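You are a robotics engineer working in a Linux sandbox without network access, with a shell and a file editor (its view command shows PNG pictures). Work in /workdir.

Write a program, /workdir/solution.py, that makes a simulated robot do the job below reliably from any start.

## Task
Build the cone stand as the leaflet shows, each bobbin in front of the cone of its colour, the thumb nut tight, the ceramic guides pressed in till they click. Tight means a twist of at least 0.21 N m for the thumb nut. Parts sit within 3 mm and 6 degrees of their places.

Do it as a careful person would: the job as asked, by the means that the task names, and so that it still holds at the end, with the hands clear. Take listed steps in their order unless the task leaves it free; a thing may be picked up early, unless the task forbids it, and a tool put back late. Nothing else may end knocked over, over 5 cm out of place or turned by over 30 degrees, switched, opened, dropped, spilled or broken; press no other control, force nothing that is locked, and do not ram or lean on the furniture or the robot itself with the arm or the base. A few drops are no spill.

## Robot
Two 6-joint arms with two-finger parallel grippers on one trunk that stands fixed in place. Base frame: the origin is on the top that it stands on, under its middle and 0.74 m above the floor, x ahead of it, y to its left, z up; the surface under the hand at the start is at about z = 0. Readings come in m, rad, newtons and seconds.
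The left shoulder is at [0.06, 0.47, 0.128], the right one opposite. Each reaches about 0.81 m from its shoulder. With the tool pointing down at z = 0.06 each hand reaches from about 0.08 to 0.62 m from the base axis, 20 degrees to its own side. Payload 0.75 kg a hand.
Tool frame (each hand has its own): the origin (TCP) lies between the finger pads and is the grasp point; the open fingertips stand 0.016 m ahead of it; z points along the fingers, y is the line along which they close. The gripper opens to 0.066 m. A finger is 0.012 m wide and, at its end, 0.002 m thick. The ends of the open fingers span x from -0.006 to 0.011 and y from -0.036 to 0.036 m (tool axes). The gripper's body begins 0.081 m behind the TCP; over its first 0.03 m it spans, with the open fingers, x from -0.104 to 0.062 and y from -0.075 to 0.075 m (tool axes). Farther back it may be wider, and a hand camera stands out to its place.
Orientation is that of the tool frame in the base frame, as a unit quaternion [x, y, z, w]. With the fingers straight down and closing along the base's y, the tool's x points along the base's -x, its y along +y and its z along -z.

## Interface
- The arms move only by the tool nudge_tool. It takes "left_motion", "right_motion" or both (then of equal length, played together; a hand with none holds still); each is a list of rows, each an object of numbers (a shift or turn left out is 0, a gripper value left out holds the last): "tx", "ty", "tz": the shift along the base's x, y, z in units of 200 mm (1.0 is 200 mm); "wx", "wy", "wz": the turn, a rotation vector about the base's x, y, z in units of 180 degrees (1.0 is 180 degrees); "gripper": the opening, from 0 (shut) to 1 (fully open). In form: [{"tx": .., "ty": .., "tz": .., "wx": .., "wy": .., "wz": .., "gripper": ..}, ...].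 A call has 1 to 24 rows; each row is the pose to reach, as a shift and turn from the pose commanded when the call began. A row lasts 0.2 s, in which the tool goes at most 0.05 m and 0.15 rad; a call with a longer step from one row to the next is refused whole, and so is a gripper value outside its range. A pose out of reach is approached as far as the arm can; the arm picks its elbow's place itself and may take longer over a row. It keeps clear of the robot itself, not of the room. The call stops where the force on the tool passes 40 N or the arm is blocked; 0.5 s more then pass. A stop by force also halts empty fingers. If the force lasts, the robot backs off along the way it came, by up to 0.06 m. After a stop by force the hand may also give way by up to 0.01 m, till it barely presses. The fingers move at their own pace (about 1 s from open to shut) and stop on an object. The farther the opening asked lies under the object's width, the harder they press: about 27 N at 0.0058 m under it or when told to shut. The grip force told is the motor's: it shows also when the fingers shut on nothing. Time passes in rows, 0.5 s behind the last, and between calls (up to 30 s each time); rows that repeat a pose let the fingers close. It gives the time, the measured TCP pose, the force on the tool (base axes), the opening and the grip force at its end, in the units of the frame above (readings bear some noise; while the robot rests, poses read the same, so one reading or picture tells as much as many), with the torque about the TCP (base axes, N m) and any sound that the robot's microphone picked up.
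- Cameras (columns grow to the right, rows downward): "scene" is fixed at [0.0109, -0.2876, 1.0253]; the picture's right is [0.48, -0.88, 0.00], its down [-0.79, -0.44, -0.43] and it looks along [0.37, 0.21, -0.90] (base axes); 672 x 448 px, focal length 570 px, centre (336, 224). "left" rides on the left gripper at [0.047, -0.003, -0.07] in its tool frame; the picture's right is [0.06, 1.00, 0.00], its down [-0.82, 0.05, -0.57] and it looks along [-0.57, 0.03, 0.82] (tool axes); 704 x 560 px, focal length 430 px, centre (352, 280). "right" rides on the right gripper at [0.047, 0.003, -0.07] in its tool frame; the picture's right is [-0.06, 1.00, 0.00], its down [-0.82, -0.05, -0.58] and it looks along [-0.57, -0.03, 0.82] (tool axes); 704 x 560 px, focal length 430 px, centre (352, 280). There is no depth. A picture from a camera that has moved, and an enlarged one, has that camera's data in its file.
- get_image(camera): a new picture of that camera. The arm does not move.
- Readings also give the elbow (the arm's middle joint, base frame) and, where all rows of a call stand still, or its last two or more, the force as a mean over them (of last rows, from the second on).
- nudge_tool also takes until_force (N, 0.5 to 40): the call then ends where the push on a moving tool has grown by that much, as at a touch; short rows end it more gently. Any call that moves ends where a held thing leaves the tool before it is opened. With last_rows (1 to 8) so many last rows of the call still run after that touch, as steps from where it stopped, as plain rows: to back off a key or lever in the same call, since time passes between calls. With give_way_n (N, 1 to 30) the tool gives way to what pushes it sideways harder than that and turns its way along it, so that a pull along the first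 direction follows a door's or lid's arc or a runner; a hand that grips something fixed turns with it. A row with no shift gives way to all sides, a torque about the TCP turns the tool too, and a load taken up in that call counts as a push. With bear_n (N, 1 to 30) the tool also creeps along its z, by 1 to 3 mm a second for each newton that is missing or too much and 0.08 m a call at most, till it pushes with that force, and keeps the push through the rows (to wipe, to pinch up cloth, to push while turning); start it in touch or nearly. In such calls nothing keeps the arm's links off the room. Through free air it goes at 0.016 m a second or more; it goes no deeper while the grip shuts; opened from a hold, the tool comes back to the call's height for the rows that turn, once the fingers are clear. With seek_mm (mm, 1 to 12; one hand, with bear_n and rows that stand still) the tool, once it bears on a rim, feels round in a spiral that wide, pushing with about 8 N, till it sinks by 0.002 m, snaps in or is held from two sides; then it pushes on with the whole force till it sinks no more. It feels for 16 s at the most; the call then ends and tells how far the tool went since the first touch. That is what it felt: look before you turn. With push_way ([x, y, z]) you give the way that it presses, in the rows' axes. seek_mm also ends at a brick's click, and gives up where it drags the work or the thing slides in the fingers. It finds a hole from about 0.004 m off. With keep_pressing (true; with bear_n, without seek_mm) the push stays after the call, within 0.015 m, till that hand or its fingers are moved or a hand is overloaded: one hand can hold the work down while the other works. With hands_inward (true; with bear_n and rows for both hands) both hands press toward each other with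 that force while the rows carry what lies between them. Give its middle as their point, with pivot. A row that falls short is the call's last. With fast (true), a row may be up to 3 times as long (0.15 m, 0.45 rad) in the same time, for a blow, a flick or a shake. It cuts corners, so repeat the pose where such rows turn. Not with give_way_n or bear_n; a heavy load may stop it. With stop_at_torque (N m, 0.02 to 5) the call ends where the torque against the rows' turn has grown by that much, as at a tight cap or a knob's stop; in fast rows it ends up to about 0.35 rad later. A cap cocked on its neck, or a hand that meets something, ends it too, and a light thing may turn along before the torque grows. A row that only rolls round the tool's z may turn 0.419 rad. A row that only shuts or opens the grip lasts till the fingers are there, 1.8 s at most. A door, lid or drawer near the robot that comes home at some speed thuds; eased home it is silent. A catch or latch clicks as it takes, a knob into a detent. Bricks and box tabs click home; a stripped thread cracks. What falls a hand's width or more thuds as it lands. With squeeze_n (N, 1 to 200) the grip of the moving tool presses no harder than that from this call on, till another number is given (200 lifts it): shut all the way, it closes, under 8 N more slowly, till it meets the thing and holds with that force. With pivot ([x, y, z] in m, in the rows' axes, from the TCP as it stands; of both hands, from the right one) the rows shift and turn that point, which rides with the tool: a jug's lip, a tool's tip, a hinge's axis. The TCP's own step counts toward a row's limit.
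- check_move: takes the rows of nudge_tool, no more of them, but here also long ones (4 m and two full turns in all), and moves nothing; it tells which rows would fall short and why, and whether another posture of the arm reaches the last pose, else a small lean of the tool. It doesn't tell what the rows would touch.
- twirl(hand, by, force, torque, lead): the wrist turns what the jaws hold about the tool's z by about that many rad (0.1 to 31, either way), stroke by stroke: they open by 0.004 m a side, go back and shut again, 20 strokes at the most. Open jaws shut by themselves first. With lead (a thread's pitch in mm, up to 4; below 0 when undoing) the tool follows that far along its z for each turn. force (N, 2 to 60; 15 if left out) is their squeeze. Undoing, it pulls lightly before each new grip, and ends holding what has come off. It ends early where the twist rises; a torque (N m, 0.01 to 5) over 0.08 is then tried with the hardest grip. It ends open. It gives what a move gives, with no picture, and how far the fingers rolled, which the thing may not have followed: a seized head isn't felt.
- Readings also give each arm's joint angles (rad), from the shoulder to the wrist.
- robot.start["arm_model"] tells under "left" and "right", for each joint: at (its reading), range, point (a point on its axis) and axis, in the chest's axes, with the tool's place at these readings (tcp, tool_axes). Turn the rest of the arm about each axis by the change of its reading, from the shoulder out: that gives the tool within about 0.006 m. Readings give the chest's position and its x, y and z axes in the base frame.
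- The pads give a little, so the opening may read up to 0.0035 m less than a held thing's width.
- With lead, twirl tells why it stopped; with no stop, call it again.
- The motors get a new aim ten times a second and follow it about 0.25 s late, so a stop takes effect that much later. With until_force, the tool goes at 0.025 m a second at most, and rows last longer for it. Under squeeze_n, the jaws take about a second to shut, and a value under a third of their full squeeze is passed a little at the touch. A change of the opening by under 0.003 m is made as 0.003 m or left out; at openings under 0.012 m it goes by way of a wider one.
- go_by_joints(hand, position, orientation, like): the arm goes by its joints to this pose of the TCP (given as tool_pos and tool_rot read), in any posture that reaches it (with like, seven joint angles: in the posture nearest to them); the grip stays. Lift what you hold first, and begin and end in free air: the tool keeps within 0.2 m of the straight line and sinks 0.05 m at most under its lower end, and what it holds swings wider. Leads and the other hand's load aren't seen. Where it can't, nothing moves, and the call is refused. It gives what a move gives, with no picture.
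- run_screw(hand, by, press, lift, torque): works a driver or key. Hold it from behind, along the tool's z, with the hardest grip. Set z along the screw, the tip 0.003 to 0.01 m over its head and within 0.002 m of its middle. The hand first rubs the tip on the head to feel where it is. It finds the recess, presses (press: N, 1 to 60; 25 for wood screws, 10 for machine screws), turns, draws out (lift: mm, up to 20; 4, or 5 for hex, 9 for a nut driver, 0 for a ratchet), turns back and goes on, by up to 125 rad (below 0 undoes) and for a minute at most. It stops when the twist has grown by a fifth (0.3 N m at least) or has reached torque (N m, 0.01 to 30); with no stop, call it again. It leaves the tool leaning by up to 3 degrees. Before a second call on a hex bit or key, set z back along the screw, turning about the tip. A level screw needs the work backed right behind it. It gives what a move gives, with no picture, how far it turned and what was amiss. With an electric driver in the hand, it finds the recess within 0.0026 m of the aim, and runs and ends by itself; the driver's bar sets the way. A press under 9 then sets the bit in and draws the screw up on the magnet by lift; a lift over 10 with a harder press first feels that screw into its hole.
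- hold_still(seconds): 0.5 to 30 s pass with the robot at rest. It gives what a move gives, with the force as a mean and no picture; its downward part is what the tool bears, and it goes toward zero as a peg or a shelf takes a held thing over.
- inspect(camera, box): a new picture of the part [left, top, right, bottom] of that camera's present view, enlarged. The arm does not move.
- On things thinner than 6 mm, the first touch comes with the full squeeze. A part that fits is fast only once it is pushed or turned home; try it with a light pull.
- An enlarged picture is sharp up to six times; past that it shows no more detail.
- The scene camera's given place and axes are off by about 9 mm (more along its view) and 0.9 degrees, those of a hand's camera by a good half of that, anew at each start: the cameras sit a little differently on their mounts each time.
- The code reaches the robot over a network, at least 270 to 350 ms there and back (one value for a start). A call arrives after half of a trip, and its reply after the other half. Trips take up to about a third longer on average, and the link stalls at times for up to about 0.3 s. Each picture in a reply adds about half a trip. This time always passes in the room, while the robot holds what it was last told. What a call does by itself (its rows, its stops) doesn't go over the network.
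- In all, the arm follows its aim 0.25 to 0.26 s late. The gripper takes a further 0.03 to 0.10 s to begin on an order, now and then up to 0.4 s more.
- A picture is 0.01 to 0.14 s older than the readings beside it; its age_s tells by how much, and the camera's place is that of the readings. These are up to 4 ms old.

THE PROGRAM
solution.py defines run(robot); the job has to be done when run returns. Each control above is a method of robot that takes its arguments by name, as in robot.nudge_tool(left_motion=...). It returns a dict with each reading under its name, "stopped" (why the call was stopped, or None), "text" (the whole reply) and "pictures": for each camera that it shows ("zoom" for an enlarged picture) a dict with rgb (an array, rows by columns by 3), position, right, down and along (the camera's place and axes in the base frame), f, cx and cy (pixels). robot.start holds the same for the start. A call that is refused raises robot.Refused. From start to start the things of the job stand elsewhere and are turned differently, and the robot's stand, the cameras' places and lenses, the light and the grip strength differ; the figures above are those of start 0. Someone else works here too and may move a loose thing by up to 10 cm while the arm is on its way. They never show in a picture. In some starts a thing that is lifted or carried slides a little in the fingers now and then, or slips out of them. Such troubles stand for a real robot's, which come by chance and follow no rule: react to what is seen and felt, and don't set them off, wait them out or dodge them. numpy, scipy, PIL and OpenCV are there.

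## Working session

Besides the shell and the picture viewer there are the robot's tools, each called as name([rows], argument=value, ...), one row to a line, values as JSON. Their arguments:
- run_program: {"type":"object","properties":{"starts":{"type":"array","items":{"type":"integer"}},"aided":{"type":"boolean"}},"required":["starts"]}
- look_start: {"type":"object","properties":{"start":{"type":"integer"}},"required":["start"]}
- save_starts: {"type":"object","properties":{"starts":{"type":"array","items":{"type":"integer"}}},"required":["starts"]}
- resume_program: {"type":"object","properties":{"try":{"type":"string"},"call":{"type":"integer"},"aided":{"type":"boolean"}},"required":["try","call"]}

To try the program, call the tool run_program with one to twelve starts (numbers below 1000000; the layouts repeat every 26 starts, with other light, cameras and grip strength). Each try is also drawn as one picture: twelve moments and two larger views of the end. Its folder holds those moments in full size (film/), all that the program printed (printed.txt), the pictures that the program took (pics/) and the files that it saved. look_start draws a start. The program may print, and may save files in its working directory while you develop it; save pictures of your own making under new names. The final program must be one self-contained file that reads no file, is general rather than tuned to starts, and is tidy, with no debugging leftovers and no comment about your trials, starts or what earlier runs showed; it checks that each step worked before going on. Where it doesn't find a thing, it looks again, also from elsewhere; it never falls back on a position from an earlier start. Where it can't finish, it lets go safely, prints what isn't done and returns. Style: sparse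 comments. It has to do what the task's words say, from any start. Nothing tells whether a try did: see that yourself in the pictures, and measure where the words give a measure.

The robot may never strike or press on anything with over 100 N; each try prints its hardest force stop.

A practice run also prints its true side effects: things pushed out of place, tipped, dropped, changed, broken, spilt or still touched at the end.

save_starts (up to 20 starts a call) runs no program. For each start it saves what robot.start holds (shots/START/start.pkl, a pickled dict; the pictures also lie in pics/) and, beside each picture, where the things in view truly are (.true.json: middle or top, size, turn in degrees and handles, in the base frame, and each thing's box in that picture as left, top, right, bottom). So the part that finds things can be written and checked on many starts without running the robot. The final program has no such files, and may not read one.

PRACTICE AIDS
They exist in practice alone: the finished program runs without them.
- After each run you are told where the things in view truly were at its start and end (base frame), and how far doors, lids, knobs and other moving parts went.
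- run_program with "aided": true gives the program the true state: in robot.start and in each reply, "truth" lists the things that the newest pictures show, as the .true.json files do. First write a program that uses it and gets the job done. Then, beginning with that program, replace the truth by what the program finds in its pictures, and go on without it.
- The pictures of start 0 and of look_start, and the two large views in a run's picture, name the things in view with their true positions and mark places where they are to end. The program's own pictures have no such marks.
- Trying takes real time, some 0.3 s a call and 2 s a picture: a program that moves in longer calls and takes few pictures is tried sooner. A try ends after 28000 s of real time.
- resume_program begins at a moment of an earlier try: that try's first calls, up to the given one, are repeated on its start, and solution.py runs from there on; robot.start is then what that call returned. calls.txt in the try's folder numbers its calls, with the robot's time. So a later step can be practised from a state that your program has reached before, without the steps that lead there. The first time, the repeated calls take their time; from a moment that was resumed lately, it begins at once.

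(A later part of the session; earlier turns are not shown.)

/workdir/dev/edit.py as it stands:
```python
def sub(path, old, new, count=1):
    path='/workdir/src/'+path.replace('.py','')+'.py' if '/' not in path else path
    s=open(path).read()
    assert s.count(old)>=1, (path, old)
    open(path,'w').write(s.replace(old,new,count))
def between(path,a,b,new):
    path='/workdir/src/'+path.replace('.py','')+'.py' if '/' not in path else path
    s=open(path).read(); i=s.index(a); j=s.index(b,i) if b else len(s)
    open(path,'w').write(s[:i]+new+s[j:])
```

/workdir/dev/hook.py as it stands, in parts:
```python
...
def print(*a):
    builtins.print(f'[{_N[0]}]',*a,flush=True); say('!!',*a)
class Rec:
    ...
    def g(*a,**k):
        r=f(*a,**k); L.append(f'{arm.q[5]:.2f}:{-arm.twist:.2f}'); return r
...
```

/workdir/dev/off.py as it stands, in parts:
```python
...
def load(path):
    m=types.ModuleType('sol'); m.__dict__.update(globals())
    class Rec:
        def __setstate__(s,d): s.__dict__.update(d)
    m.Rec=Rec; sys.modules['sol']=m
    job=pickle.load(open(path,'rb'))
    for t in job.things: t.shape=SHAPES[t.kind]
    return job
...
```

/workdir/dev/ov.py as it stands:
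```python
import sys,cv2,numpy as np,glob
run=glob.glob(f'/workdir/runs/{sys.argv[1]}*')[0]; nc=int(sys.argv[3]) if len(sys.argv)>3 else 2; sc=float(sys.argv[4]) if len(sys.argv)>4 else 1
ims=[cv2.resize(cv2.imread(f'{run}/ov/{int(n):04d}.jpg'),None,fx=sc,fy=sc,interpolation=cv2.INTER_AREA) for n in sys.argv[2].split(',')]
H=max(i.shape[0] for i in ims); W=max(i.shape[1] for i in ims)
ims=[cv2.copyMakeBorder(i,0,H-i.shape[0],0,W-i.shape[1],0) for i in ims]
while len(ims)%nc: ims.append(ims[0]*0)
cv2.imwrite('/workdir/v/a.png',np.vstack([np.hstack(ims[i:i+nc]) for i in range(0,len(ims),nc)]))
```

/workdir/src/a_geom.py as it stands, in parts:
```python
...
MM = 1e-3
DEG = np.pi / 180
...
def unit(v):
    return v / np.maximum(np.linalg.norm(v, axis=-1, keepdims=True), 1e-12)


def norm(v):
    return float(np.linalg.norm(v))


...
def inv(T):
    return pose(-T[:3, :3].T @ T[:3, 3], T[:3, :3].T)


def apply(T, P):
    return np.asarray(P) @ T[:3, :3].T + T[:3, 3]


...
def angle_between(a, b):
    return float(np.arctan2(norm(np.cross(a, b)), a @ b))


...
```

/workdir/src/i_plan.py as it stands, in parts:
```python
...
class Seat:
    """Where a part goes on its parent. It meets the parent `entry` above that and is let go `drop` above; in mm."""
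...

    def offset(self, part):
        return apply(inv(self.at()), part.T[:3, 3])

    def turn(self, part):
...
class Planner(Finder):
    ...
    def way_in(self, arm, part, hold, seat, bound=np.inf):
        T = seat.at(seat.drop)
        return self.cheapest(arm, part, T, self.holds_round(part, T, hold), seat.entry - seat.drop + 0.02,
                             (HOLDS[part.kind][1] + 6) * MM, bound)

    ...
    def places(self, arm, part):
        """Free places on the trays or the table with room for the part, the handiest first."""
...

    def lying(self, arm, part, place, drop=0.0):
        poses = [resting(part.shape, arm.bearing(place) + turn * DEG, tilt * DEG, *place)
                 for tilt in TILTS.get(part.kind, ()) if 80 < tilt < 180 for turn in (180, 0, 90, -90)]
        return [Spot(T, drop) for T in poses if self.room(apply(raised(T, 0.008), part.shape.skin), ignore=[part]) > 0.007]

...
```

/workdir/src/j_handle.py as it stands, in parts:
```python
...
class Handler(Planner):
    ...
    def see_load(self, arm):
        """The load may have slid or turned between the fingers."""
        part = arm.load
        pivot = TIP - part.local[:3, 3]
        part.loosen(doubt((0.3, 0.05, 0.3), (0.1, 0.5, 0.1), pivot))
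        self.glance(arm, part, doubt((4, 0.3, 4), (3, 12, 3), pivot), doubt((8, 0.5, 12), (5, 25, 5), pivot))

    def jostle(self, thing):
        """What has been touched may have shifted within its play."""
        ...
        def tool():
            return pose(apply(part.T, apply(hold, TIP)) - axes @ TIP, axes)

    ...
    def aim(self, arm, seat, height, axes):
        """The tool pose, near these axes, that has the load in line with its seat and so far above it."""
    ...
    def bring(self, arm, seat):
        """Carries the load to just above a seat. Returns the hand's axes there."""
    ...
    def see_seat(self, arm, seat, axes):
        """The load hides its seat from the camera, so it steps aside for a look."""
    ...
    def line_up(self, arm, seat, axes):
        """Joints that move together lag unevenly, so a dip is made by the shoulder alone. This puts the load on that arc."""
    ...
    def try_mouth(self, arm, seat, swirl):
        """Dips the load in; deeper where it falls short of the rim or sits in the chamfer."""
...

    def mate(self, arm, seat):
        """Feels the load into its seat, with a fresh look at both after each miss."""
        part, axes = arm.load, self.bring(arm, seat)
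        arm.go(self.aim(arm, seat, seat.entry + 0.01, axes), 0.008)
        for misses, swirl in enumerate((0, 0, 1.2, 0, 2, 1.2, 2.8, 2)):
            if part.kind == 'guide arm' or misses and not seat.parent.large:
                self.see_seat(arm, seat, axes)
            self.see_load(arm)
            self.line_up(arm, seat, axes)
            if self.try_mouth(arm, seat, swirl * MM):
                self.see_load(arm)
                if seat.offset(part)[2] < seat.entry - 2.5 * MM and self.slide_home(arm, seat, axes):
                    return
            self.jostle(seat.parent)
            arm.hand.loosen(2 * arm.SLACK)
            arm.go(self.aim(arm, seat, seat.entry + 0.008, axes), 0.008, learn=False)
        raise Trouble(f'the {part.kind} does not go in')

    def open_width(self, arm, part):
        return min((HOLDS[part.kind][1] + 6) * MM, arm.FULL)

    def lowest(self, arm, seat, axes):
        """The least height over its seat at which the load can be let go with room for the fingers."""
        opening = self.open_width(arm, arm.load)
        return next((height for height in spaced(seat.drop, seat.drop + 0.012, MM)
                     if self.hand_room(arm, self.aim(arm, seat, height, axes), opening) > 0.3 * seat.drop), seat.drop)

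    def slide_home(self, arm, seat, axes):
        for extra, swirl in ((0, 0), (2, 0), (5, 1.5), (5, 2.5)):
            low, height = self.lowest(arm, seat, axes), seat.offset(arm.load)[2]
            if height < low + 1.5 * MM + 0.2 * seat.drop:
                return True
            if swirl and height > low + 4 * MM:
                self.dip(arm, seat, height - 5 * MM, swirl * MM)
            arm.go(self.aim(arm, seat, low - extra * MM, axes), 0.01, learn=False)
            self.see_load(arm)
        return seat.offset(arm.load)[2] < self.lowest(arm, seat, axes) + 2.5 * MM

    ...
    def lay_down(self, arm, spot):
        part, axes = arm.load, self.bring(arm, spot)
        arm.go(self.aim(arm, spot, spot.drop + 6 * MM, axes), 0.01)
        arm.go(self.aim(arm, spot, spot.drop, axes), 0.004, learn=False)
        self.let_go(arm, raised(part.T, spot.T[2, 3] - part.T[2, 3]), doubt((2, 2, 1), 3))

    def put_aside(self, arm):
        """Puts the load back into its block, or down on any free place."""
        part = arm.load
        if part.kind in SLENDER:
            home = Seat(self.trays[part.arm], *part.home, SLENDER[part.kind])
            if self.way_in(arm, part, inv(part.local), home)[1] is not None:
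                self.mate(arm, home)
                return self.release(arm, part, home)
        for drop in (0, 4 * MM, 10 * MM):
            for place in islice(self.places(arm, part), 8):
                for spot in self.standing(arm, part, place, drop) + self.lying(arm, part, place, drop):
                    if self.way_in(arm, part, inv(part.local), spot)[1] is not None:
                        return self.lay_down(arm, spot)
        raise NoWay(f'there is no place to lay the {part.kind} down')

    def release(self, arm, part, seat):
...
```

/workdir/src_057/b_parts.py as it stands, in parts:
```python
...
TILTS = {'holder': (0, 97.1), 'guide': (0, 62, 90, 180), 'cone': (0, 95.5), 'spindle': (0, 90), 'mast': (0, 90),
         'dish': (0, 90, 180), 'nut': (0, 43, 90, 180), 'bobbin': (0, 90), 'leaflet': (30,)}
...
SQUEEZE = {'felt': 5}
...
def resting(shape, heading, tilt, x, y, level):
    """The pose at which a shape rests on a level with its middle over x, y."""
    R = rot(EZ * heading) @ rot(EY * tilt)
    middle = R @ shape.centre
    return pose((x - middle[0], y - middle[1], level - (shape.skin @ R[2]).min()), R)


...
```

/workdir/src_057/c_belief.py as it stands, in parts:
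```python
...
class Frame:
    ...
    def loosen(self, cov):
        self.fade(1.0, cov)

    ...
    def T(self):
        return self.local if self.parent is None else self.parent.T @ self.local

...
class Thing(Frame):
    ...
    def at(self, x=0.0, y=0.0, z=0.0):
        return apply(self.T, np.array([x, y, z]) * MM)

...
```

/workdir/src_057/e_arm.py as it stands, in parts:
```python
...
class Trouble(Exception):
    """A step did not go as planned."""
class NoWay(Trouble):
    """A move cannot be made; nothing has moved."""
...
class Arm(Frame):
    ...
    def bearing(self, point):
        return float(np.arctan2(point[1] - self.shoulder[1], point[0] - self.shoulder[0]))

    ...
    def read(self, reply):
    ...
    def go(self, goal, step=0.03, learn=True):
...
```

View /workdir/runs/058_start343/film.png

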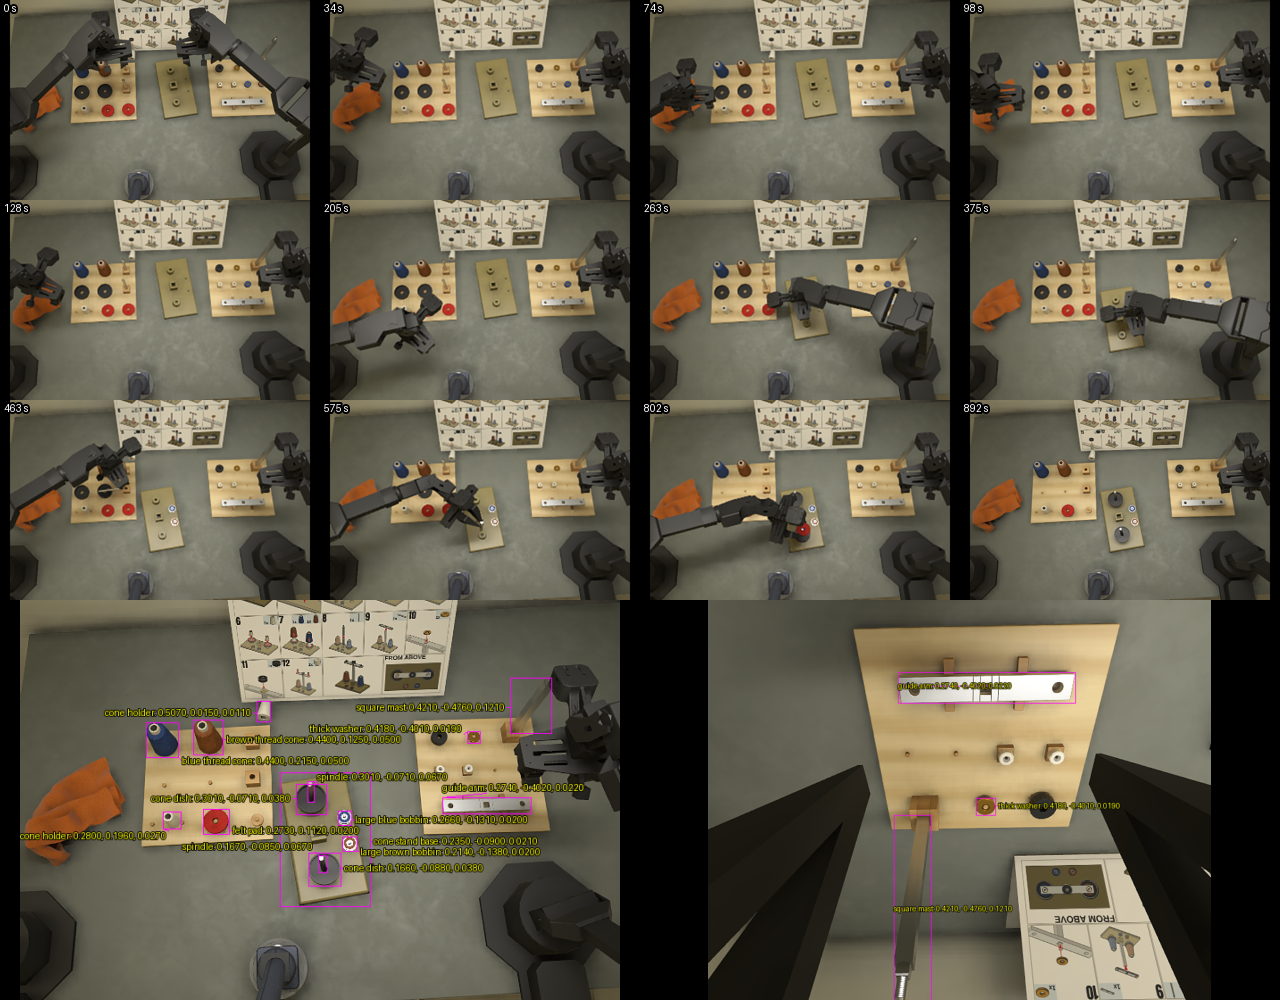

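```bash
cd /workdir; grep -n "felt0\|== felt\|felt 0" runs/058_start343/log.txt | head; awk '/^  \[334\]|^ +334 /{f=1} f' runs/058_start343/log.txt | head -50 | cut -c1-200; python3 dev/ov.py 058_start343 348,356,364,378,387,392,394,367,376 3 0.6; ls runs/058_start343/ov | tail -22 | tr '\n' ' '
```

```text
425:== checkpoint felt0 call 334 cpu 210 08:23:17
447:  [356] track 0.82 z2.1 0.4s base66 righ87 bobb83 bobb78 guid70 spin81 dish92 MISS felt 0.19
471:  [376] track 0.82 z0.8 0.5s base77 righ88 mast89 guid75 guid67 guid68 spin83 MISS felt 0.15
482:  [385] track 0.84 z1.3 0.5s righ87 mast84 guid85 guid58 guid70 spin83 MISS felt 0.08
  [334] track 0.77 z2.8 0.6s base78 righ85 bobb64 bobb60 mast86 guid64 wash43 nut66 guid52 guid62 spin83 dish71 dish90
    off [-0.2  0.6 -0.3] tilt 0.3
== checkpoint felt0 call 334 cpu 210 08:23:17
  [336] track 0.85 z2.1 0.5s base79 left87 righ87 bobb70 spin78 dish86 dish87 felt88 felt87 hold78 cone75
    off [121.4 108.9 -18.1] tilt 0.4
plan felt left Seat tilt 23 take -13 at [266.  33.  20.] 1.0s
  [338] track 0.89 z1.8 0.3s base61 left92 dish88 felt91 felt92 hold69 cone80
      339 go miss [-0.4  0.6 -0.1] [0.1 0.2 0. ] F [-0.  3. -0.] 63.5
  [340] track 0.90 z0.9 0.2s base68 left90 felt94 felt93 hold66 cone79
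      341 go miss [-0.9  2.6 -1.3] [0.3 0.1 0.1] F [0. 0. 0.] 63.5
      342 go miss [-0.4  0.2 -0.3] [-0.   0.1 -0.1] F [-1.  4. -1.] 63.5
  343 grip 42.1
  [347] wide try [('base', 0.54)] 0.05
  [347] wide try [('base', 0.49)] 0.35
  [347] track 0.80 z2.7 1.9s base48 righ76 bobb66 bobb69 guid43 guid59 spin78 dish83 felt81
      348 go miss [ 1.8 -1.  -1.9] [-0.2 -0.3  0.1] F [  3. -10.   2.] 42.1
  [349] track 0.80 z0.9 0.2s base59 righ86 bobb76 bobb75 guid45 guid65 spin74 dish92 felt84
    off [-0.1  0.3 89.5] tilt 0.8
    off [-0.   0.6 81.7] tilt 0.2
    off [-0.   0.6 81.7] tilt 0.2
    off [-0.   0.6 81.7] tilt 0.2
    off [ 0.1  0.1 81.2] tilt 0.1
      354 go miss [0.7 0.7 0. ] [-0.  -0.3 -0.3] F [ 0.  3. -3.] 42.1
      355 go miss [-1.3  1.   2.4] [-0.1 -0.  -0.1] F [-4.  8. -4.] 42.1
  [356] track 0.82 z2.1 0.4s base66 righ87 bobb83 bobb78 guid70 spin81 dish92 MISS felt 0.19
      357 go miss [ 0.3 -0.6 -0.4] [-0.  -0.  -0.2] F [-0.  3. -3.] 42.1
  [358] recheck moved felt [ 0.48 -0.17 -0.66] [2.58 7.77 0.29] score 0.87
  [358] track 0.81 z1.3 0.3s base62 righ85 bobb80 bobb75 guid48 guid73 spin78 dish93 felt87
    off [ 0.1 -0.5 87.7] tilt 0.6
    off [-0.3 -0.2 82. ] tilt 0.1
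    off [-0.3 -0.2 82. ] tilt 0.1
    off [-0.3 -0.2 82. ] tilt 0.1
    off [-0.5 -0.8 79.6] tilt 0.4
  [364] recheck moved felt [-0.09  0.06 -2.23] [-2.06 11.76  0.36] score 0.88
  [364] track 0.81 z1.5 0.4s base67 righ88 bobb73 bobb71 guid73 guid62 guid72 spin83 dish94 felt87
    off [-0.3  0.2 81.8] tilt 12.0
      365 go miss [ 0.2  0.2 -0. ] [-0.3 -0.2 -0.1] F [ 1. -6. -2.] 41.8
      366 go miss [0.2 0.6 0.6] [ 0.2 -0.1 -0.3] F [-2.  4. -1.] 41.8
  [367] track 0.83 z2.0 0.3s base76 righ88 mast76 guid76 guid63 guid68 spin84 felt89
      368 go miss [1.4 0.  0.2] [-0.2 -0.1  0.1] F [ 2. -4. -0.] 41.8
  [369] track 0.82 z2.2 0.3s base81 righ84 bobb54 guid77 guid64 spin84 felt89
    off [ 0.1 -0.2 87.3] tilt 0.4
    off [-0.9  0.7 82.3] tilt 0.4
    off [-0.9  0.7 82.3] tilt 0.4
    off [-0.9  0.7 82.3] tilt 0.4
    off [-1.9  0.3 81.7] tilt 0.7
      374 go miss [-0.3  0.6  2.2] [-0.1  0.1 -0.1] F [ 1. -1. -1.] 41.8
      375 go miss [-0.1  0.2  1.5] [ 0.1 -0.1 -0.2] F [-4.  8. -2.] 41.8
  [376] track 0.82 z0.8 0.5s base77 righ88 mast89 guid75 guid67 guid68 spin83 MISS felt 0.15
      377 go miss [-1.1  1.2 -0.3] [ 0.  -0.1  0. ] F [ 1. -1. -2.] 41.8
0318.jpg 0324.jpg 0326.jpg 0329.jpg 0331.jpg 0334.jpg 0336.jpg 0338.jpg 0340.jpg 0347.jpg 0349.jpg 0356.jpg 0358.jpg 0364.jpg 0367.jpg 0369.jpg 0376.jpg 0378.jpg 0385.jpg 0387.jpg 0392.jpg 0394.jpg [ WARN:0@0.017] global loadsave.cpp:275 findDecoder imread_('/workdir/runs/058_start343/ov/0348.jpg'): can't open/read file: check file path/integrity
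Traceback (most recent call last):
  File "/workdir/dev/ov.py", line 3, in <module>
    ims=[cv2.resize(cv2.imread(f'{run}/ov/{int(n):04d}.jpg'),None,fx=sc,fy=sc,interpolation=cv2.INTER_AREA) for n in sys.argv[2].split(',')]
         ~~~~~~~~~~^^^^^^^^^^^^^^^^^^^^^^^^^^^^^^^^^^^^^^^^^^^^^^^^^^^^^^^^^^^^^^^^^^^^^^^^^^^^^^^^^^^^^^^^
cv2.error: OpenCV(4.12.0) /io/opencv/modules/imgproc/src/resize.cpp:4208: error: (-215:Assertion failed) !ssize.empty() in function 'resize'
```

```bash
cd /workdir; python3 dev/ov.py 058_start343 347,349,356,358,364,367,369,378,387,392,394,385 4 0.55
```

```text
(no output)
```

View /workdir/v/a.png

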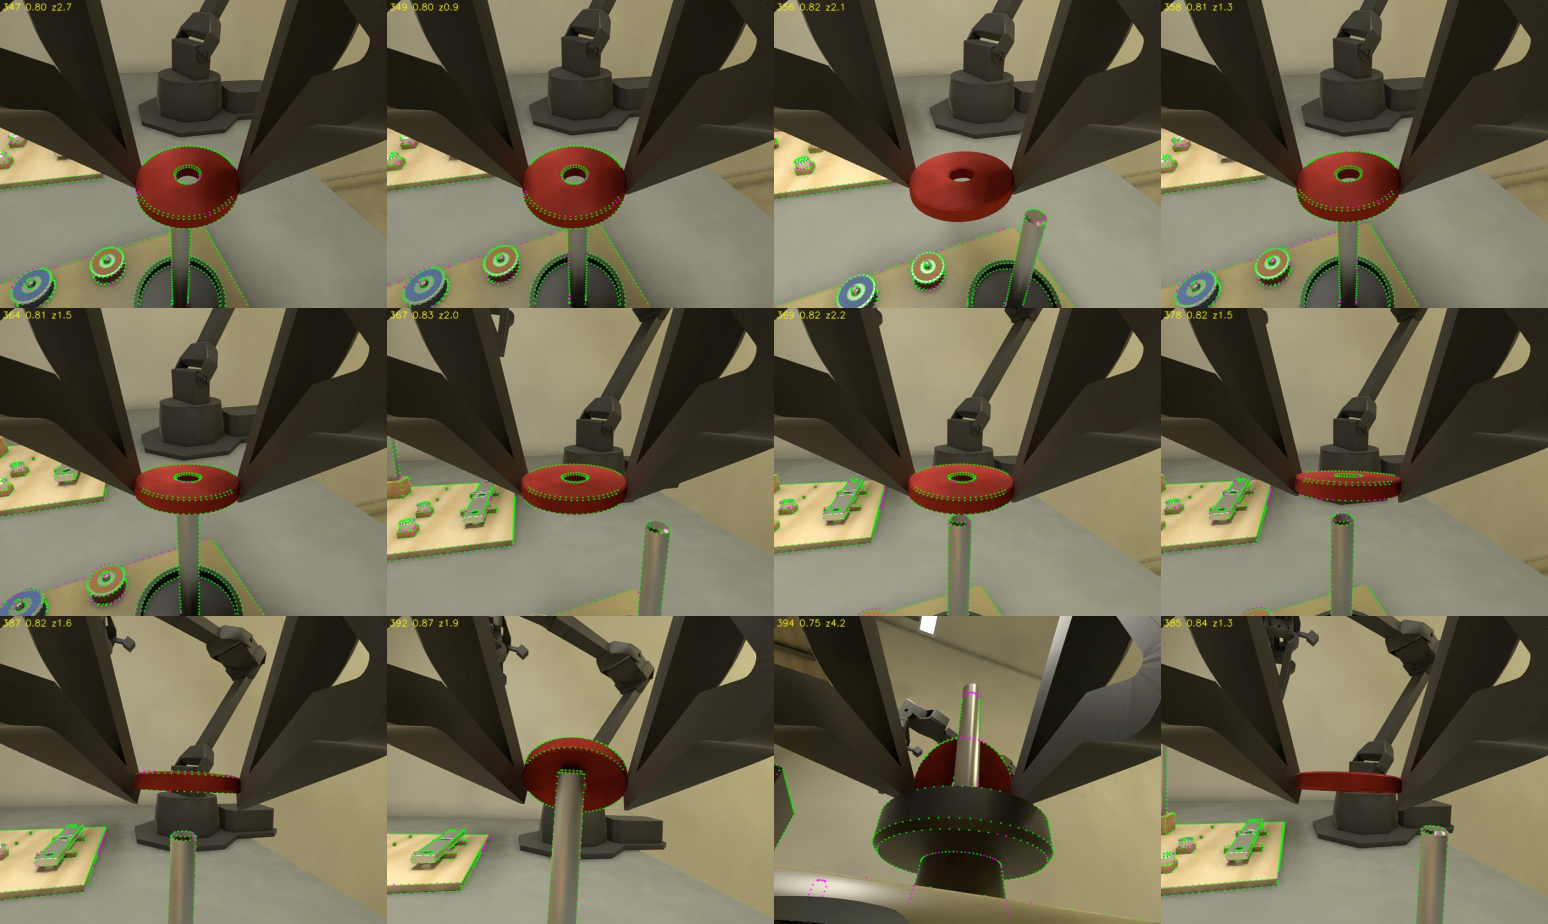

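```bash
cd /workdir; python3 - <<'E'
import cv2,numpy as np
R='runs/058_start343'
out=[]
for n,(x,y) in ((356,(474,395)),(367,(490,400)),(369,(336,385)),(378,(328,380)),(385,(492,395)),(387,(332,400))):
    im=cv2.imread(f'{R}/ov/{n:04d}.jpg'); s=im.shape[1]/704
    x,y=int(x*s),int(y*s); h=int(50*s)
    out.append(cv2.resize(im[y-h:y+h,x-h:x+h],(400,400),interpolation=cv2.INTER_CUBIC))
cv2.imwrite('v/a.png',np.vstack([np.hstack(out[:3]),np.hstack(out[3:])]))
E
grep -n "felt\|spindle" src/b_parts.py; for r in 052 055 057; do python3 dev/dips.py $r | tail -14; done
```

```text
44:    'spindle': turned((0, 0, 0), (4, 0, 0.5), (5, 1, 0.5), (5, 104, 0.7), (4, 105, 1), (0, 105, 0)),
46:    'felt': turned((6.4, 0, 0), (23.3, 0, 0), (24, 0.7, 1), (24, 5.3, 1), (23.3, 6, 0.2), (6.4, 6, 0.2), (5.7, 5.3, 1), (5.7, 0.7, 0)),
66:    'left tray': [('spindle', 0, -90, 9, 0), ('spindle', 80, -90, 9, 0), ('dish', 0, -5, 9, 0), ('dish', 0, 85, 9, 0),
67:                  ('felt', -82, -96, 17, 0), ('felt', -82, -18, 17, 0), ('holder', -78, 48, 9, 0),
78:    'spindle': {'steel': (-0.45, -0.02, 0.08)}, 'mast': {'steel': (-0.55, -0.08, 0.14)},
79:    'dish': {'black': (-1.13, -0.09, 0.24)}, 'felt': {'red': (-0.8, 1.04, 0.12)}, 'holder': {'white': (-0.25, -0.04, 0.08)},
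86:TILTS = {'holder': (0, 97.1), 'guide': (0, 62, 90, 180), 'cone': (0, 95.5), 'spindle': (0, 90), 'mast': (0, 90),
89:SLENDER = {'spindle': 22, 'mast': 30}
95:HOLDS = {'bobbin': (5, 26, 0), 'spindle': (62, 10, 0), 'dish': (6.5, 58, 0), 'felt': (3, 48, 0), 'holder': (22, 22.5, 0),
99:SQUEEZE = {'felt': 5}
base 22() 19() 17() 21() 20() 19() 19() 20() 17() 21() 17() 18()
bobbin 24(8) 22(0) 25(0) 23(0) 27(8) 23(0) 22(8) 23(0) 28(15) 25(8) 22(0) 23(0) 25(8) 28(8) 24(15) 24(0) 22(15) 33(0,0) 25(8) 22(8) 24(8) 22(8) 28(8) 26(8)
spindle 31(15) 30(15) 30(15) 24(23) 42(15) 35(15) 34(23) 33(15) 26(0) 35(23) 31(15) 27(23) 31(30) 25(23) 31(15) 32(15) 29(15) 103(15) 27(0) 27(30) 34(15) 23(15) 50(23) 22(15)
dish 24(23) 25(23) 23(23) 29(23) 21(23) 24(23) 22(30) 24(8) 27(8) 27(30) 22(15) 26(38) 24(30) 23(15) 22(15) 23(23) 27(23) 22(30) 24(0) 25(30) 22(23) 27(23) 26(30) 22(23)
felt 22(23) 25(23) 25(15) 24(23) 24(23) 21(23) 21(23) 26(0) 24(0) 21(30) 22(15) 24(23) 23(30) 22(15) 22(15) 25(23) 23(15) 25(23) 21(0) 22(30) 35(23) 23(23) 24(30) 23(15)
holder 26(23) 25(60) 24(23) 41(-120,-53) 25(23) 28(60) 22(30) 23(0) 23(0) 25(60) 25(23) 24(60) 27(30) 22(15) 21(23) 21(23) 28(23) 24(23) 25(0) 24(60) 32(23) 41(105,60) 26(60) 24(23)
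cone 29(30) 28(23) 27(23) 26(30) 37(23) 30(23) 33(30) 27(0) 23(0) 26(30) 30(23) 36(30) 25(38) 24(23) 35(23) 28(30) 29(23) 32(30) 23(8) 29(38) 26(30) 29(23) 24(30) 24(23)
mast 29(0) 35(0) 60(0) 26(0) 28(0) 29(0) 55(0) 35(0) 28(0) 26(0) 25(0) 26(0)
guidearm 89(0,0) 25(0) 28(8) 25(8) 26(8) 25(8) 38(0) 25(8) 23(8) 29(0) 29(8) 24(0)
washer 26(8) 23(0) 27(8) 21(8) 21(8) 25(0) 22(0) 22(0) 26(8) 21(0) 22(8) 20(0)
nut 110(0,0) 101(0) 149(0) 94(0) 114(0) 93(0) 102(0) 91(0) 147(0) 93(0) 96(0) 101(0)
guide 33(0) 36(8) 34(0) 32(8) 39(53) 32(8) 49(90,60) 32(15) 36(23) 66(0) 34(0) 33(15) 30(0) 30(0) 28(0) 31(8) 36(60) 29(0) 31(15) 30(0) 30(8) 64(90,60,0) 31(0) 51(90,60)
square 6() 6() 6() 6() 15() 6() 6() 6() 4() 6() 4() 13()
end 0() 0() 0() 0() 0() 0() 0() 0() 0() 0() 0() 0()
base 18() 20() 22() 19() 36() 24() 17() 22() 17() 18() 17() 39()
bobbin 33(23) 22(0) 27(8) 32(8) 29(8) 33(0) 23(8) 24(8) 23(0) 22(8) 25(15) 27(8) 35(15) 28(0) 27(8) 23(0) 27(0) 29(0) 36(15) 25(0) 21(15) 26(0) 26(0) 23(0)
spindle 30(15) 23(23) 29(23) 44(15) 26(8) 40(23) 32(23) 28(23) 27(15) 29(15) 30(8) 30(23) 36(23) 25(15) 28(15) 23(15) 36(0) 29(30) 42(15) 28(15) 32(30) 38(0) 28(15) 25(23)
dish 24(15) 25(23) 24(30) 29(15) 27(8) 28(30) 24(23) 25(30) 23(23) 24(23) 24(8) 25(30) 28(23) 27(23) 24(23) 24(15) 27(0) 24(30) 24(23) 29(23) 24(30) 22(8) 25(15) 22(30)
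felt 25(15) 21(23) 28(23) 22(15) 24(8) 67(30) 28(23) 31(23) 25(23) 23(23) 26(0) 24(30) 24(23) 22(15) 24(23) 21(15) 121(0,0,0) 22(30) 23(23) 24(23) 24(30) 23(0) 21(15) 25(23)
holder 26(15) 27(23) 27(30) 24(15) 33(8) 26(30) 24(23) 23(30) 26(23) 26(23) 58(0,0) 26(30) 27(23) 23(23) 28(23) 33(15) 24(0) 43(30) 30(23) 27(23) 23(38) 24(0) 24(15) 22(30)
cone 26(23) 32(30) 27(30) 39(15) 30(15) 28(30) 24(30) 25(30) 28(23) 28(23) 35(8) 31(30) 31(30) 29(23) 39(23,30) 26(23) 29(8) 31(38) 30(30) 32(23) 31(45) 23(8) 28(23) 28(30)
mast 27(0) 44(0) 25(0) 25(0) 48(0) 37(0) 66(0) 63(0) 29(0) 40(0) 57(0) 27(0)
guidearm 24(8) 38(8,8) 23(0) 24(0) 24(8) 30(0) 28(8) 35(0) 29(8) 29(8) 28(8) 25(0)
washer 23(8) 28(8) 21(0) 25(8) 23(8) 24(8) 27(8) 22(0) 29(8) 22(0) 63(8) 24(0)
nut 98(0) 97(0) 97(0) 92(0) 99(0) 86(0) 112(0) 105(0) 103(0) 99(0) 87(0)
guide 31(0) 35(8) 33(8) 32(0) 39(15) 38(0) 28(0) 28(8) 29(15) 32(0) 37(15) 30(0) 36(8) 39(0) 28(0) 28(15) 37(15) 31(30) 29(15) 36(0) 31(0) 34(53)
square 15() 15() 14() 15() 4() 6() 6() 17() 4() 15() 17()
end 0() 0() 0() 0() 0() 0() 0() 0() 0() 0() 0()
base 20() 28() 21() 21() 21() 26() 22() 26() 22() 25() 19() 25()
bobbin 25(0) 24(0) 26(8) 22(8) 57(8,90,53) 22(8) 55(0,0) 37(0) 33(8) 71(0,-98,53) 23(0) 22(0) 29(8) 26(0) 23(8) 25(0) 26(15) 23(8) 31(0) 30(8) 23(8) 28(8) 25(8) 27(0)
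spindle 28(15) 133(15,75,60,60) 24(8) 44(23,23) 36(15) 26(23) 188(15,-75) 43(15) 24(15) 26(23) 26(15) 30(0) 29(30) 28(8) 41(23) 25(8) 27(23) 30(15) 27(23) 60(30) 27(23) 31(15) 32(15)
dish 25(23) 27(30) 26(8) 24(30) 22(23) 22(23) 28(23) 23(23) 27(30) 37(8,8) 25(0) 27(30) 23(8) 22(23) 21(0) 22(30) 46(15,30) 27(30) 22(30) 23(15) 42(23,30) 29(23)
felt 22(23) 24(23) 22(8) 23(30) 25(15) 42(23,23) 39(23,23) 31(23) 24(23) 22(0) 24(0) 23(30) 23(8) 22(23) 21(0) 54(30,30,30) 45(23) 22(23) 39(30,30) 21(15) 42(23,30) 24(15)
holder 23(23) 27(60) 23(15) 21(30) 26(23) 23(30) 31(23) 24(60) 25(30) 21(0) 25(0) 56(60,60,30) 27(8) 21(23) 23(0) 26(30) 24(23) 24(60) 21(38) 22(15) 25(30) 31(23)
cone 30(23) 28(30) 30(15) 28(30) 29(23) 25(30) 27(30) 28(23) 29(30) 23(0) 26(8) 23(38) 26(15) 33(30) 22(0) 25(30) 22(23) 67(30,60) 24(38) 44(23,60) 61(38,60) 31(23)
mast 39(0) 24(0) 29(0) 30(0) 36(0) 25(0) 25(0) 25(0) 29(0) 42(0) 32(0)
guidearm 73(0,0) 26(0) 42(0,23) 30(0) 42(0,0) 28(8) 87(8) 43(0,8) 27(8) 27(0) 49(0,0)
washer 22(8) 38(0,8) 26(0) 25(8) 22(0) 23(8) 39(0,0) 30(0) 23(0) 24(8)
nut 111(0,0) 116(0,0) 100(0) 135(0,0) 108(0) 177(0,143,83,45,0) 114(0) 144(0,135,-38,0) 107(0,0) 104(0)
guide 30(0) 33(8) 30(15) 27(0) 33(0) 31(8) 51(90,60) 35(8) 47(90,60) 33(15) 36(15) 46(0,0) 30(15) 28(0) 40(0) 33(8) 29(0) 29(0) 32(8) 41(0)
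square 6() 15() 18() 6() 17() 15() 15() 8() 6() 14()
end 0() 0() 0() 0() 0() 0() 0() 0() 0() 0()
```

View /workdir/v/a.png

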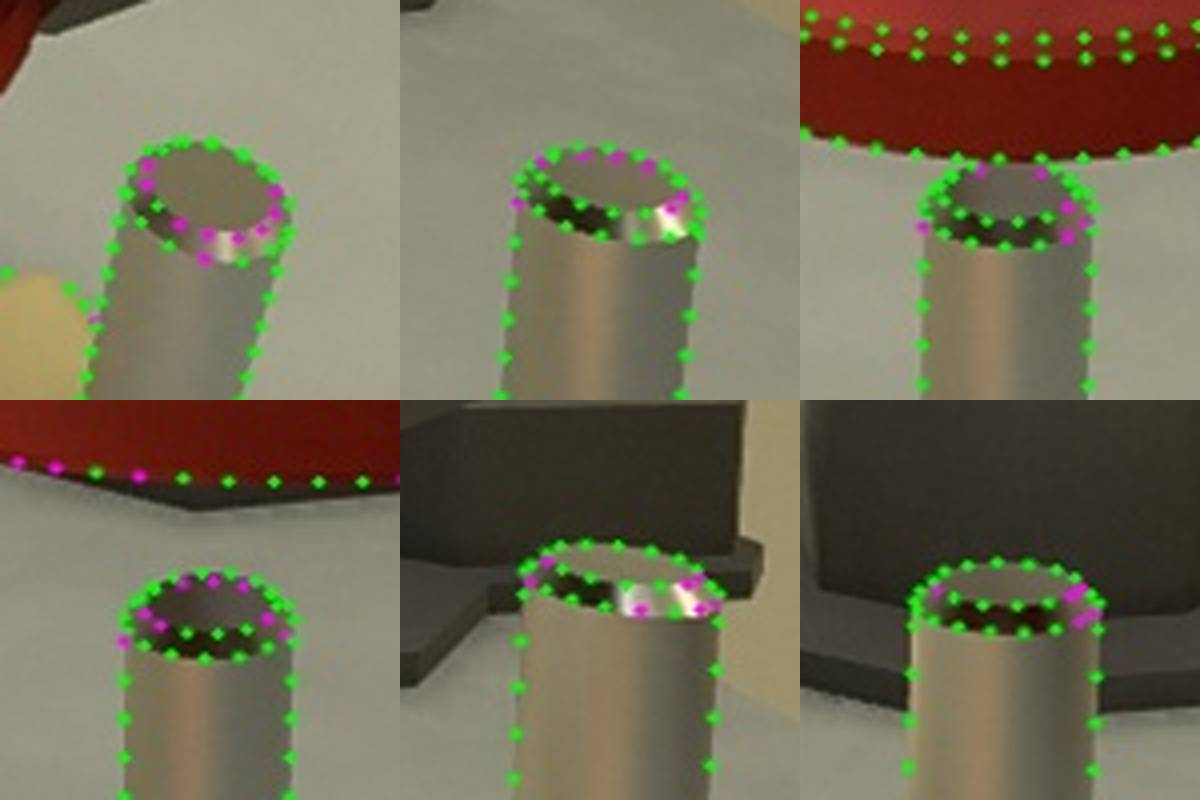

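```bash
cd /workdir; cat > dev/felts.py <<'E'
import glob,re,sys
rows=[]
for d in sorted(glob.glob('/workdir/runs/05[2-9]_start*')+glob.glob('/workdir/runs/06*_start*')):
    try: L=open(d+'/log.txt').read()
    except: continue
    for m in re.finditer(r'== checkpoint (felt\d) call (\d+).*?(?=== checkpoint (?:felt|holder)|\Z)',L,re.S):
        s=m.group(0); g=re.findall(r'\d+ grip ([\d.]+)',s); rc=re.findall(r'recheck moved felt \[.*?\] \[(.*?)\]',s)
        n=len(re.findall(r'^\s+\[\d+\] track',s,re.M))
        pl=re.findall(r'plan felt \w+ \w+ tilt (\S+)',s)
        rows.append((float(g[0]) if g else 0,d[-12:],m.group(1),n,pl,[round(float(r.split()[1])) for r in rc]))
for r in sorted(rows):
    if r[3]>8 or r[5]: print(r)
import numpy as np
o=np.array([r[0] for r in rows]); print(len(rows),np.percentile(o,[0,10,25,50,75,90,100]))
E
python3 dev/felts.py; grep -n "class Squashed" -A22 src/*.py | cut -d- -f3- ; grep -n "def grip" -A25 src/e_arm.py
```

```text
(40.6, '057_start349', 'felt0', 13, ['23'], [12, 7])
(40.9, '052_start262', 'felt1', 8, ['23'], [4])
(41.0, '057_start340', 'felt1', 8, ['23'], [2])
(41.1, '056_start314', 'felt1', 11, ['23', '23'], [-3])
(41.6, '055_start290', 'felt1', 9, ['23'], [14])
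(41.8, '057_start351', 'felt0', 11, ['23', '30'], [])
(41.9, '057_start344', 'felt1', 10, ['23'], [0])
(42.0, '056_start324', 'felt0', 11, ['30', '38'], [])
(42.1, '058_start343', 'felt0', 16, ['23'], [8, 12, 11, 7, 30, 39])
(42.3, '055_start303', 'felt0', 34, ['-0', '-0', '-0'], [19, 34, 41, 4, 48, -4, -2, -1, 0])
(42.3, '057_start346', 'felt1', 8, ['30'], [-2])
(42.4, '057_start348', 'felt1', 14, ['30', '30', '30'], [1])
(42.5, '052_start266', 'felt0', 8, ['23'], [1])
(42.5, '056_start315', 'felt0', 11, ['8', '8'], [])
(43.0, '055_start289', 'felt1', 17, ['30'], [-2])
(43.0, '056_start313', 'felt0', 11, ['23', '30'], [-4, 0])
(43.2, '055_start296', 'felt0', 10, ['-0'], [])
(43.2, '056_start314', 'felt0', 11, ['23', '15'], [])
(43.2, '056_start318', 'felt1', 18, ['23', '23', '15'], [-31, -7])
(43.2, '057_start344', 'felt0', 11, ['23', '23'], [])
(43.7, '057_start350', 'felt0', 11, ['30', '30'], [])
(43.9, '052_start268', 'felt1', 8, ['30'], [-4])
(44.0, '057_start342', 'felt0', 9, ['15'], [-1])
(44.0, '057_start342', 'felt1', 11, ['23', '23'], [])
(44.5, '055_start295', 'felt1', 8, ['23'], [-7])
(44.6, '052_start268', 'felt0', 8, ['-0'], [-9])
(44.8, '052_start282', 'felt0', 12, ['23'], [-37, 9, 3])
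(44.8, '052_start282', 'felt1', 8, ['23'], [-7])
(44.9, '055_start300', 'felt0', 9, ['23'], [-3, -6])
93 [40.6  41.6  42.1  42.6  43.2  43.88 44.9 ]
src/a_geom.py:275:class Squashed(Shape):
    """A soft shape, pressed to a share of its width along one way."""

    def __init__(self, shape, way, share):
        super().__init__(*shape.solids)
        self.press = np.eye(3) - (1 - share) * np.outer(way, way)
        self.undo = np.linalg.inv(self.press)

    def edges(self, eye, depth_step):
        e = super().edges(self.undo @ eye, depth_step)
        return np.c_[e[:, :3] @ self.press, unit(e[:, 3:6] @ self.press), e[:, 6]]

    def hit(self, eye, D):
        return super().hit(self.undo @ eye, D @ self.undo)
246:    def grip(self, opening, **options):
247-        self.play([{'gripper': float(np.clip(opening / self.FULL, 0, 1))}] * 2, self.command, **options)
248-
249-    def holds(self, part):
250-        give = 9 if part.kind in SQUEEZE else 4.5
251-        return -give < self.opening / MM - HOLDS[part.kind][1] < 3.5
252-
253-    def led(self, q, way):
254-        return q + self.lag.lead(self.fk(q), self.jacobian(q), way)
255-
256-    def follow(self, path, grip=None, learn=True, idle=0.0, **options):
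257-        """Follows joint readings, leading each joint by its lag, but for those that turn less than `idle` in all.
258-        Learns from the move unless it is one in touch."""
259-        aims, way, before = [], np.zeros(6), self.q
260-        busy = np.ptp([before] + path, axis=0) >= idle
261-        for q0, q in zip([before] + path, path):
262-            way = np.where(busy & (np.abs(q - q0) > 2e-4), np.clip((q - q0) / 1.5e-3, -1, 1), way)
263-            aims.append(self.led(q, way))
264-        stopped = self.send(aims + [aims[-1], self.led(path[-1], 0.5 * way)], grip, **options)
265-        self.lag.wander(0.015 + 0.3 * min(norm((self.q - before)[:5]), 1.5))
266-        if learn and not stopped:
267-            stuck = np.abs(self.q - before) < 1e-3
268-            self.lag.learn(self.fk(self.q), self.jacobian(self.q), way, aims[-1] - self.q, stuck)
269-        if self.load and ('left the tool' in str(stopped) or not self.holds(self.load)):
270-            raise Trouble(f'the {self.load.kind} slipped in the fingers')
271-        return stopped
```

```bash
cd /workdir; export OMP_NUM_THREADS=1; python3 - <<'E'
exec(open('/workdir/dev/edit.py').read())
sub('i_plan','''    def lying(self, arm, part, place, drop=0.0):
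        poses = [resting(part.shape, arm.bearing(place) + turn * DEG, tilt * DEG, *place)
                 for tilt in TILTS.get(part.kind, ()) if 80 < tilt < 180 for turn in (180, 0, 90, -90)]
''','''    def lying(self, arm, part, place, drop=0.0, tilts=()):
        tilts = tilts or [tilt for tilt in TILTS.get(part.kind, ()) if 80 < tilt < 180]
        poses = [resting(part.shape, arm.bearing(place) + turn * DEG, tilt * DEG, *place)
                 for tilt in tilts for turn in (180, 0, 90, -90)]
''')
sub('i_plan','''    def offset(self, part):
        return apply(inv(self.at()), part.T[:3, 3])
''','''    def moved(self, shift):
        place = self.local[:3, 3] + shift @ self.parent.T[:3, :3]
        return Seat(self.parent, *place / MM, self.entry / MM, self.drop / MM)

    def offset(self, part):
        return apply(inv(self.at()), part.T[:3, 3])
''')
between('j_handle','    def mate(self, arm, seat):','    def open_width','''    def mate(self, arm, seat):
        """Feels the load into its seat, with a fresh look at both after each miss."""
        part, axes = arm.load, self.bring(arm, seat)
        arm.go(self.aim(arm, seat, seat.entry + 0.01, axes), 0.008)
        held = part.local[:3, 2]
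        for misses, swirl in enumerate((0, 0, 1.2, 0, 2, 1.2, 2.8, 2)):
            if part.kind == 'guide arm' or misses and not seat.parent.large:
                self.see_seat(arm, seat, axes)
            self.see_load(arm)
            tipped, held = arm.tool[:3, :3] @ (held - part.local[:3, 2]) * (1, 1, 0), part.local[:3, 2]
            if misses and part.kind in SQUEEZE and norm(tipped) > 4 * DEG:
                seat = seat.moved(unit(tipped) * MM)  # a lightly held ring tips up on the side where it meets the peg
            self.check_hold(arm, seat, axes)
            self.line_up(arm, seat, axes)
            if self.try_mouth(arm, seat, swirl * MM):
                self.see_load(arm)
                upright = angle_between(part.axis, seat.at()[:3, 2]) < 20 * DEG
                if upright and seat.offset(part)[2] < seat.entry - 2.5 * MM and self.slide_home(arm, seat, axes):
                    return
            self.jostle(seat.parent)
            arm.hand.loosen(2 * arm.SLACK)
            self.check_hold(arm, seat, axes)
            arm.go(self.aim(arm, seat, seat.entry + 0.008, axes), 0.008, learn=False)
        raise Trouble(f'the {part.kind} does not go in')

    def check_hold(self, arm, seat, axes):
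        """The hand must not follow a load that has turned far between the fingers."""
        if angle_between(self.aim(arm, seat, 0, axes)[:3, 2], axes[:, 2]) > 25 * DEG:
            raise Trouble(f'the {arm.load.kind} has turned in the fingers')

''')
sub('j_handle','''            arm.go(self.aim(arm, seat, low - extra * MM, axes), 0.01, learn=False)
            self.see_load(arm)
''','''            self.check_hold(arm, seat, axes)
            arm.go(self.aim(arm, seat, low - extra * MM, axes), 0.01, learn=False)
            self.see_load(arm)
''')
sub('j_handle','''        raise NoWay(f'there is no place to lay the {part.kind} down')
''','''        for lean, place in product((15, 30, 45, 60, 75), islice(self.places(arm, part), 4)):
            for spot in self.lying(arm, part, place, MM, (lean, 180 - lean)):
                if self.way_in(arm, part, inv(part.local), spot)[1] is not None:
                    self.lay_down(arm, spot)
                    part.known = False
                    return
        raise NoWay(f'there is no place to lay the {part.kind} down')
''')
sub('j_handle','''"""Puts the load back into its block, or down on any free place."""''','''"""Puts the load back into its block, or down on any free place; at worst aslant, so that it topples."""''')
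E
cat dev/edit.py; sed -n 60,105p src/c_belief.py; cat dev/hook.py | head -80
```

```text
def sub(path, old, new, count=1):
    path='/workdir/src/'+path.replace('.py','')+'.py' if '/' not in path else path
    s=open(path).read()
    assert s.count(old)>=1, (path, old)
    open(path,'w').write(s.replace(old,new,count))
def between(path,a,b,new):
    path='/workdir/src/'+path.replace('.py','')+'.py' if '/' not in path else path
    s=open(path).read(); i=s.index(a); j=s.index(b,i) if b else len(s)
    open(path,'w').write(s[:i]+new+s[j:])
        P[self.slot] += M @ P
        P[:, self.slot] += P @ M.T

    def correct(self, step):
        self.local = shifted(self.local, step)

    @property
    def T(self):
        return self.local if self.parent is None else self.parent.T @ self.local

    def motion(self, point):
        """How a point on this frame moves and turns with the errors of all frames."""
        if self.parent is None:
            M, R = np.zeros((6, len(self.belief.P))), np.eye(3)
        else:
            M, R = self.parent.motion(point), self.parent.T[:3, :3]
        M[:, self.slot] += np.block([[R, cross_matrix(self.T[:3, 3] - point) @ R], [0 * R, R]])
        return M

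    def rides_on(self, frame):
        return self is frame or (isinstance(self.parent, Frame) and self.parent.rides_on(frame))


class Thing(Frame):
    def __init__(self, belief, kind):
        super().__init__(belief, None, np.eye(4), doubt(0))
        self.kind, self.shape = kind, SHAPES.get(kind)
        self.large = kind in HEADINGS
        self.known = self.fitted = self.sought = False
        self.colour = self.arm = self.home = None
        self.support = 0.0

    def put(self, T, cov, parent=None):
        self.reset(parent, T if parent is None else inv(parent.T) @ T, cov)
        self.known = True

    def at(self, x=0.0, y=0.0, z=0.0):
        return apply(self.T, np.array([x, y, z]) * MM)

    @property
    def axis(self):
        return self.T[:3, 2]

    @property
    def middle(self):
        return apply(self.T, self.shape.centre)
"""development only: logging, overlays and checkpoints"""
import os,pickle,time,sys,builtins,traceback
_LOG=open('log.txt','w')
def say(*a):
    builtins.print(*[np.round(x,2) if isinstance(x,(np.ndarray,float)) else x for x in a],file=_LOG,flush=True)
_N=[0]
def print(*a):
    builtins.print(f'[{_N[0]}]',*a,flush=True); say('!!',*a)
class Rec:
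    def __init__(s,robot): s.r=robot; s.start=robot.start; s.Refused=robot.Refused; s.n=0
    def __getattr__(s,name):
        f=getattr(s.r,name)
        def call(**k):
            r=f(**k); s.n+=1; _N[0]=s.n
            if r.get('truth'): s.truth=r['truth']
            if r['stopped'] or r.get('heard'):
                msg=f">> {name} {str(r['stopped'])[:75]} {r.get('heard')}"
                if 'torque grew' in msg or r.get('heard')=='snap': say(s.n,msg)
                else: print(msg)
            return r
        return call
    def __getstate__(s): return {'n':s.n}
    def __setstate__(s,d): s.__dict__.update(d)
def _overlay(view,fit,text):
    im=(255*(view.rgb[:,:,::-1]/255.)**.8).astype(np.uint8)
    if fit is not None and hasattr(fit,'uv'):
        for p,mm in zip(fit.uv,fit.match): cv2.circle(im,(int(p[0]*16),int(p[1]*16)),14,(0,255,0) if mm>.5 else (255,0,255),-1,cv2.LINE_AA,4)
    im=np.ascontiguousarray(im[::-1,::-1]); cv2.putText(im,text,(4,18),0,.55,(0,255,255),1,cv2.LINE_AA); return im
np.set_printoptions(linewidth=200,suppress=True)
os.makedirs('ov',exist_ok=True); os.makedirs('ck',exist_ok=True)
def wrap_method(cls,name):
    def deco(f):
        old=getattr(cls,name); setattr(cls,name,lambda self,*a,**k:f(old,self,*a,**k))
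    return deco
@wrap_method(Eyes,'__init__')
def _(old,self,robot): old(self,Rec(robot)); self.last_fit=(0,0)
@wrap_method(Eyes,'picture')
def _(old,self,arm,box=None):
    p=old(self,arm,box); self.pic=self.robot.n
    cv2.imwrite(f'ov/{self.pic:04d}.jpg',np.ascontiguousarray(p['rgb'][::-1,::-1,::-1]))
    return p
@wrap_method(Eyes,'accept')
def _(old,self,fit):
    old(self,fit); cv2.imwrite(f'ov/{self.pic:04d}.jpg',_overlay(fit.view,fit,f'{self.pic} {fit.score:.2f} z{norm(fit.z):.1f}'))
    self.last_fit=(fit.score,norm(fit.z))
@wrap_method(Eyes,'track')
def _(old,self,view,*a,**k):
    view.T=view.camera.T; vg=[f'{x.kind[0]}{self.in_view(view,x):.2f}/{self.vagueness(view,x)*1e3:.0f}' for x in self.known() if x.large and self.vagueness(view,x)>6*MM and self.in_view(view,x)>.1]
    if vg: say('     vague',*vg)
    t=time.process_time(); shown,missing=old(self,view,*a,**k)
    say(f'  [{self.pic}] track %.2f z%.1f {time.process_time()-t:.1f}s'%self.last_fit,' '.join(f'{x.kind[:4]}{x.support*100:.0f}' for x in shown),*[f'MISS {x.kind} {x.support:.2f}' for x in missing])
    return shown,missing
@wrap_method(Eyes,'doubt_all')
def _(old,self,view,anchors,share):
    say(f'  [{self.pic}] wide try',[(a.kind,round(a.support,2)) for a in anchors],share); old(self,view,anchors,share)
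@wrap_method(Eyes,'recheck')
def _(old,self,view,thing,slack):
    T=thing.local.copy(); old(self,view,thing,slack); d=gap(thing.local,T)
    if norm(d)>1e-9: say(f'  [{self.pic}] recheck moved',thing.kind,d[:3]*1e3,d[3:]/DEG,'score %.2f'%self.last_fit[0])
@wrap_method(Hunter,'trials')
def _(old,self,view,thing,guesses,slacks):
    t=time.process_time(); r=old(self,view,thing,guesses,slacks)
    say(f'   [{self.pic}] trials {thing.kind} n{len(guesses)} {time.process_time()-t:.1f}s',[(round(x[0],2),round(angle_between(x[3].bodies[0].T[:3,2],EZ)/DEG)) for x in r[:4]]); return r
@wrap_method(Hunter,'try_part')
def _(old,self,view,thing,point):
    t=time.process_time(); r=old(self,view,thing,point)
    say(f'   [{self.pic}] try_part {thing.kind} at',np.round(point*1e3),f'{time.process_time()-t:.1f}s'); return r
@wrap_method(Hunter,'hunt')
def _(old,self,view,thing,centre,radius,*a,**k):
    if not thing.large: _register(); pickle.dump((self,self.things.index(thing),centre,radius,view.T,self.arm_of(view).name,view.rgb,view.f,view.c),open(f'ck/{self.robot.n:04d}_hunt{self.things.index(thing)}.pk','wb'))
    ok=old(self,view,thing,centre,radius,*a,**k)
    if ok: say(f'  [{self.pic}] FOUND {thing.kind}',np.round(thing.middle*1e3),'tilt',round(angle_between(thing.axis,EZ)/DEG),thing.colour)
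    else: say(f'  [{self.pic}] not found {thing.kind}')
    return ok
def _register():
    import types
    m=types.ModuleType('sol'); m.__dict__.update(globals()); sys.modules['sol']=m
    for v in list(globals().values()):
        if isinstance(v,type) and v.__module__==_register.__module__: v.__module__='sol'
    return m
```

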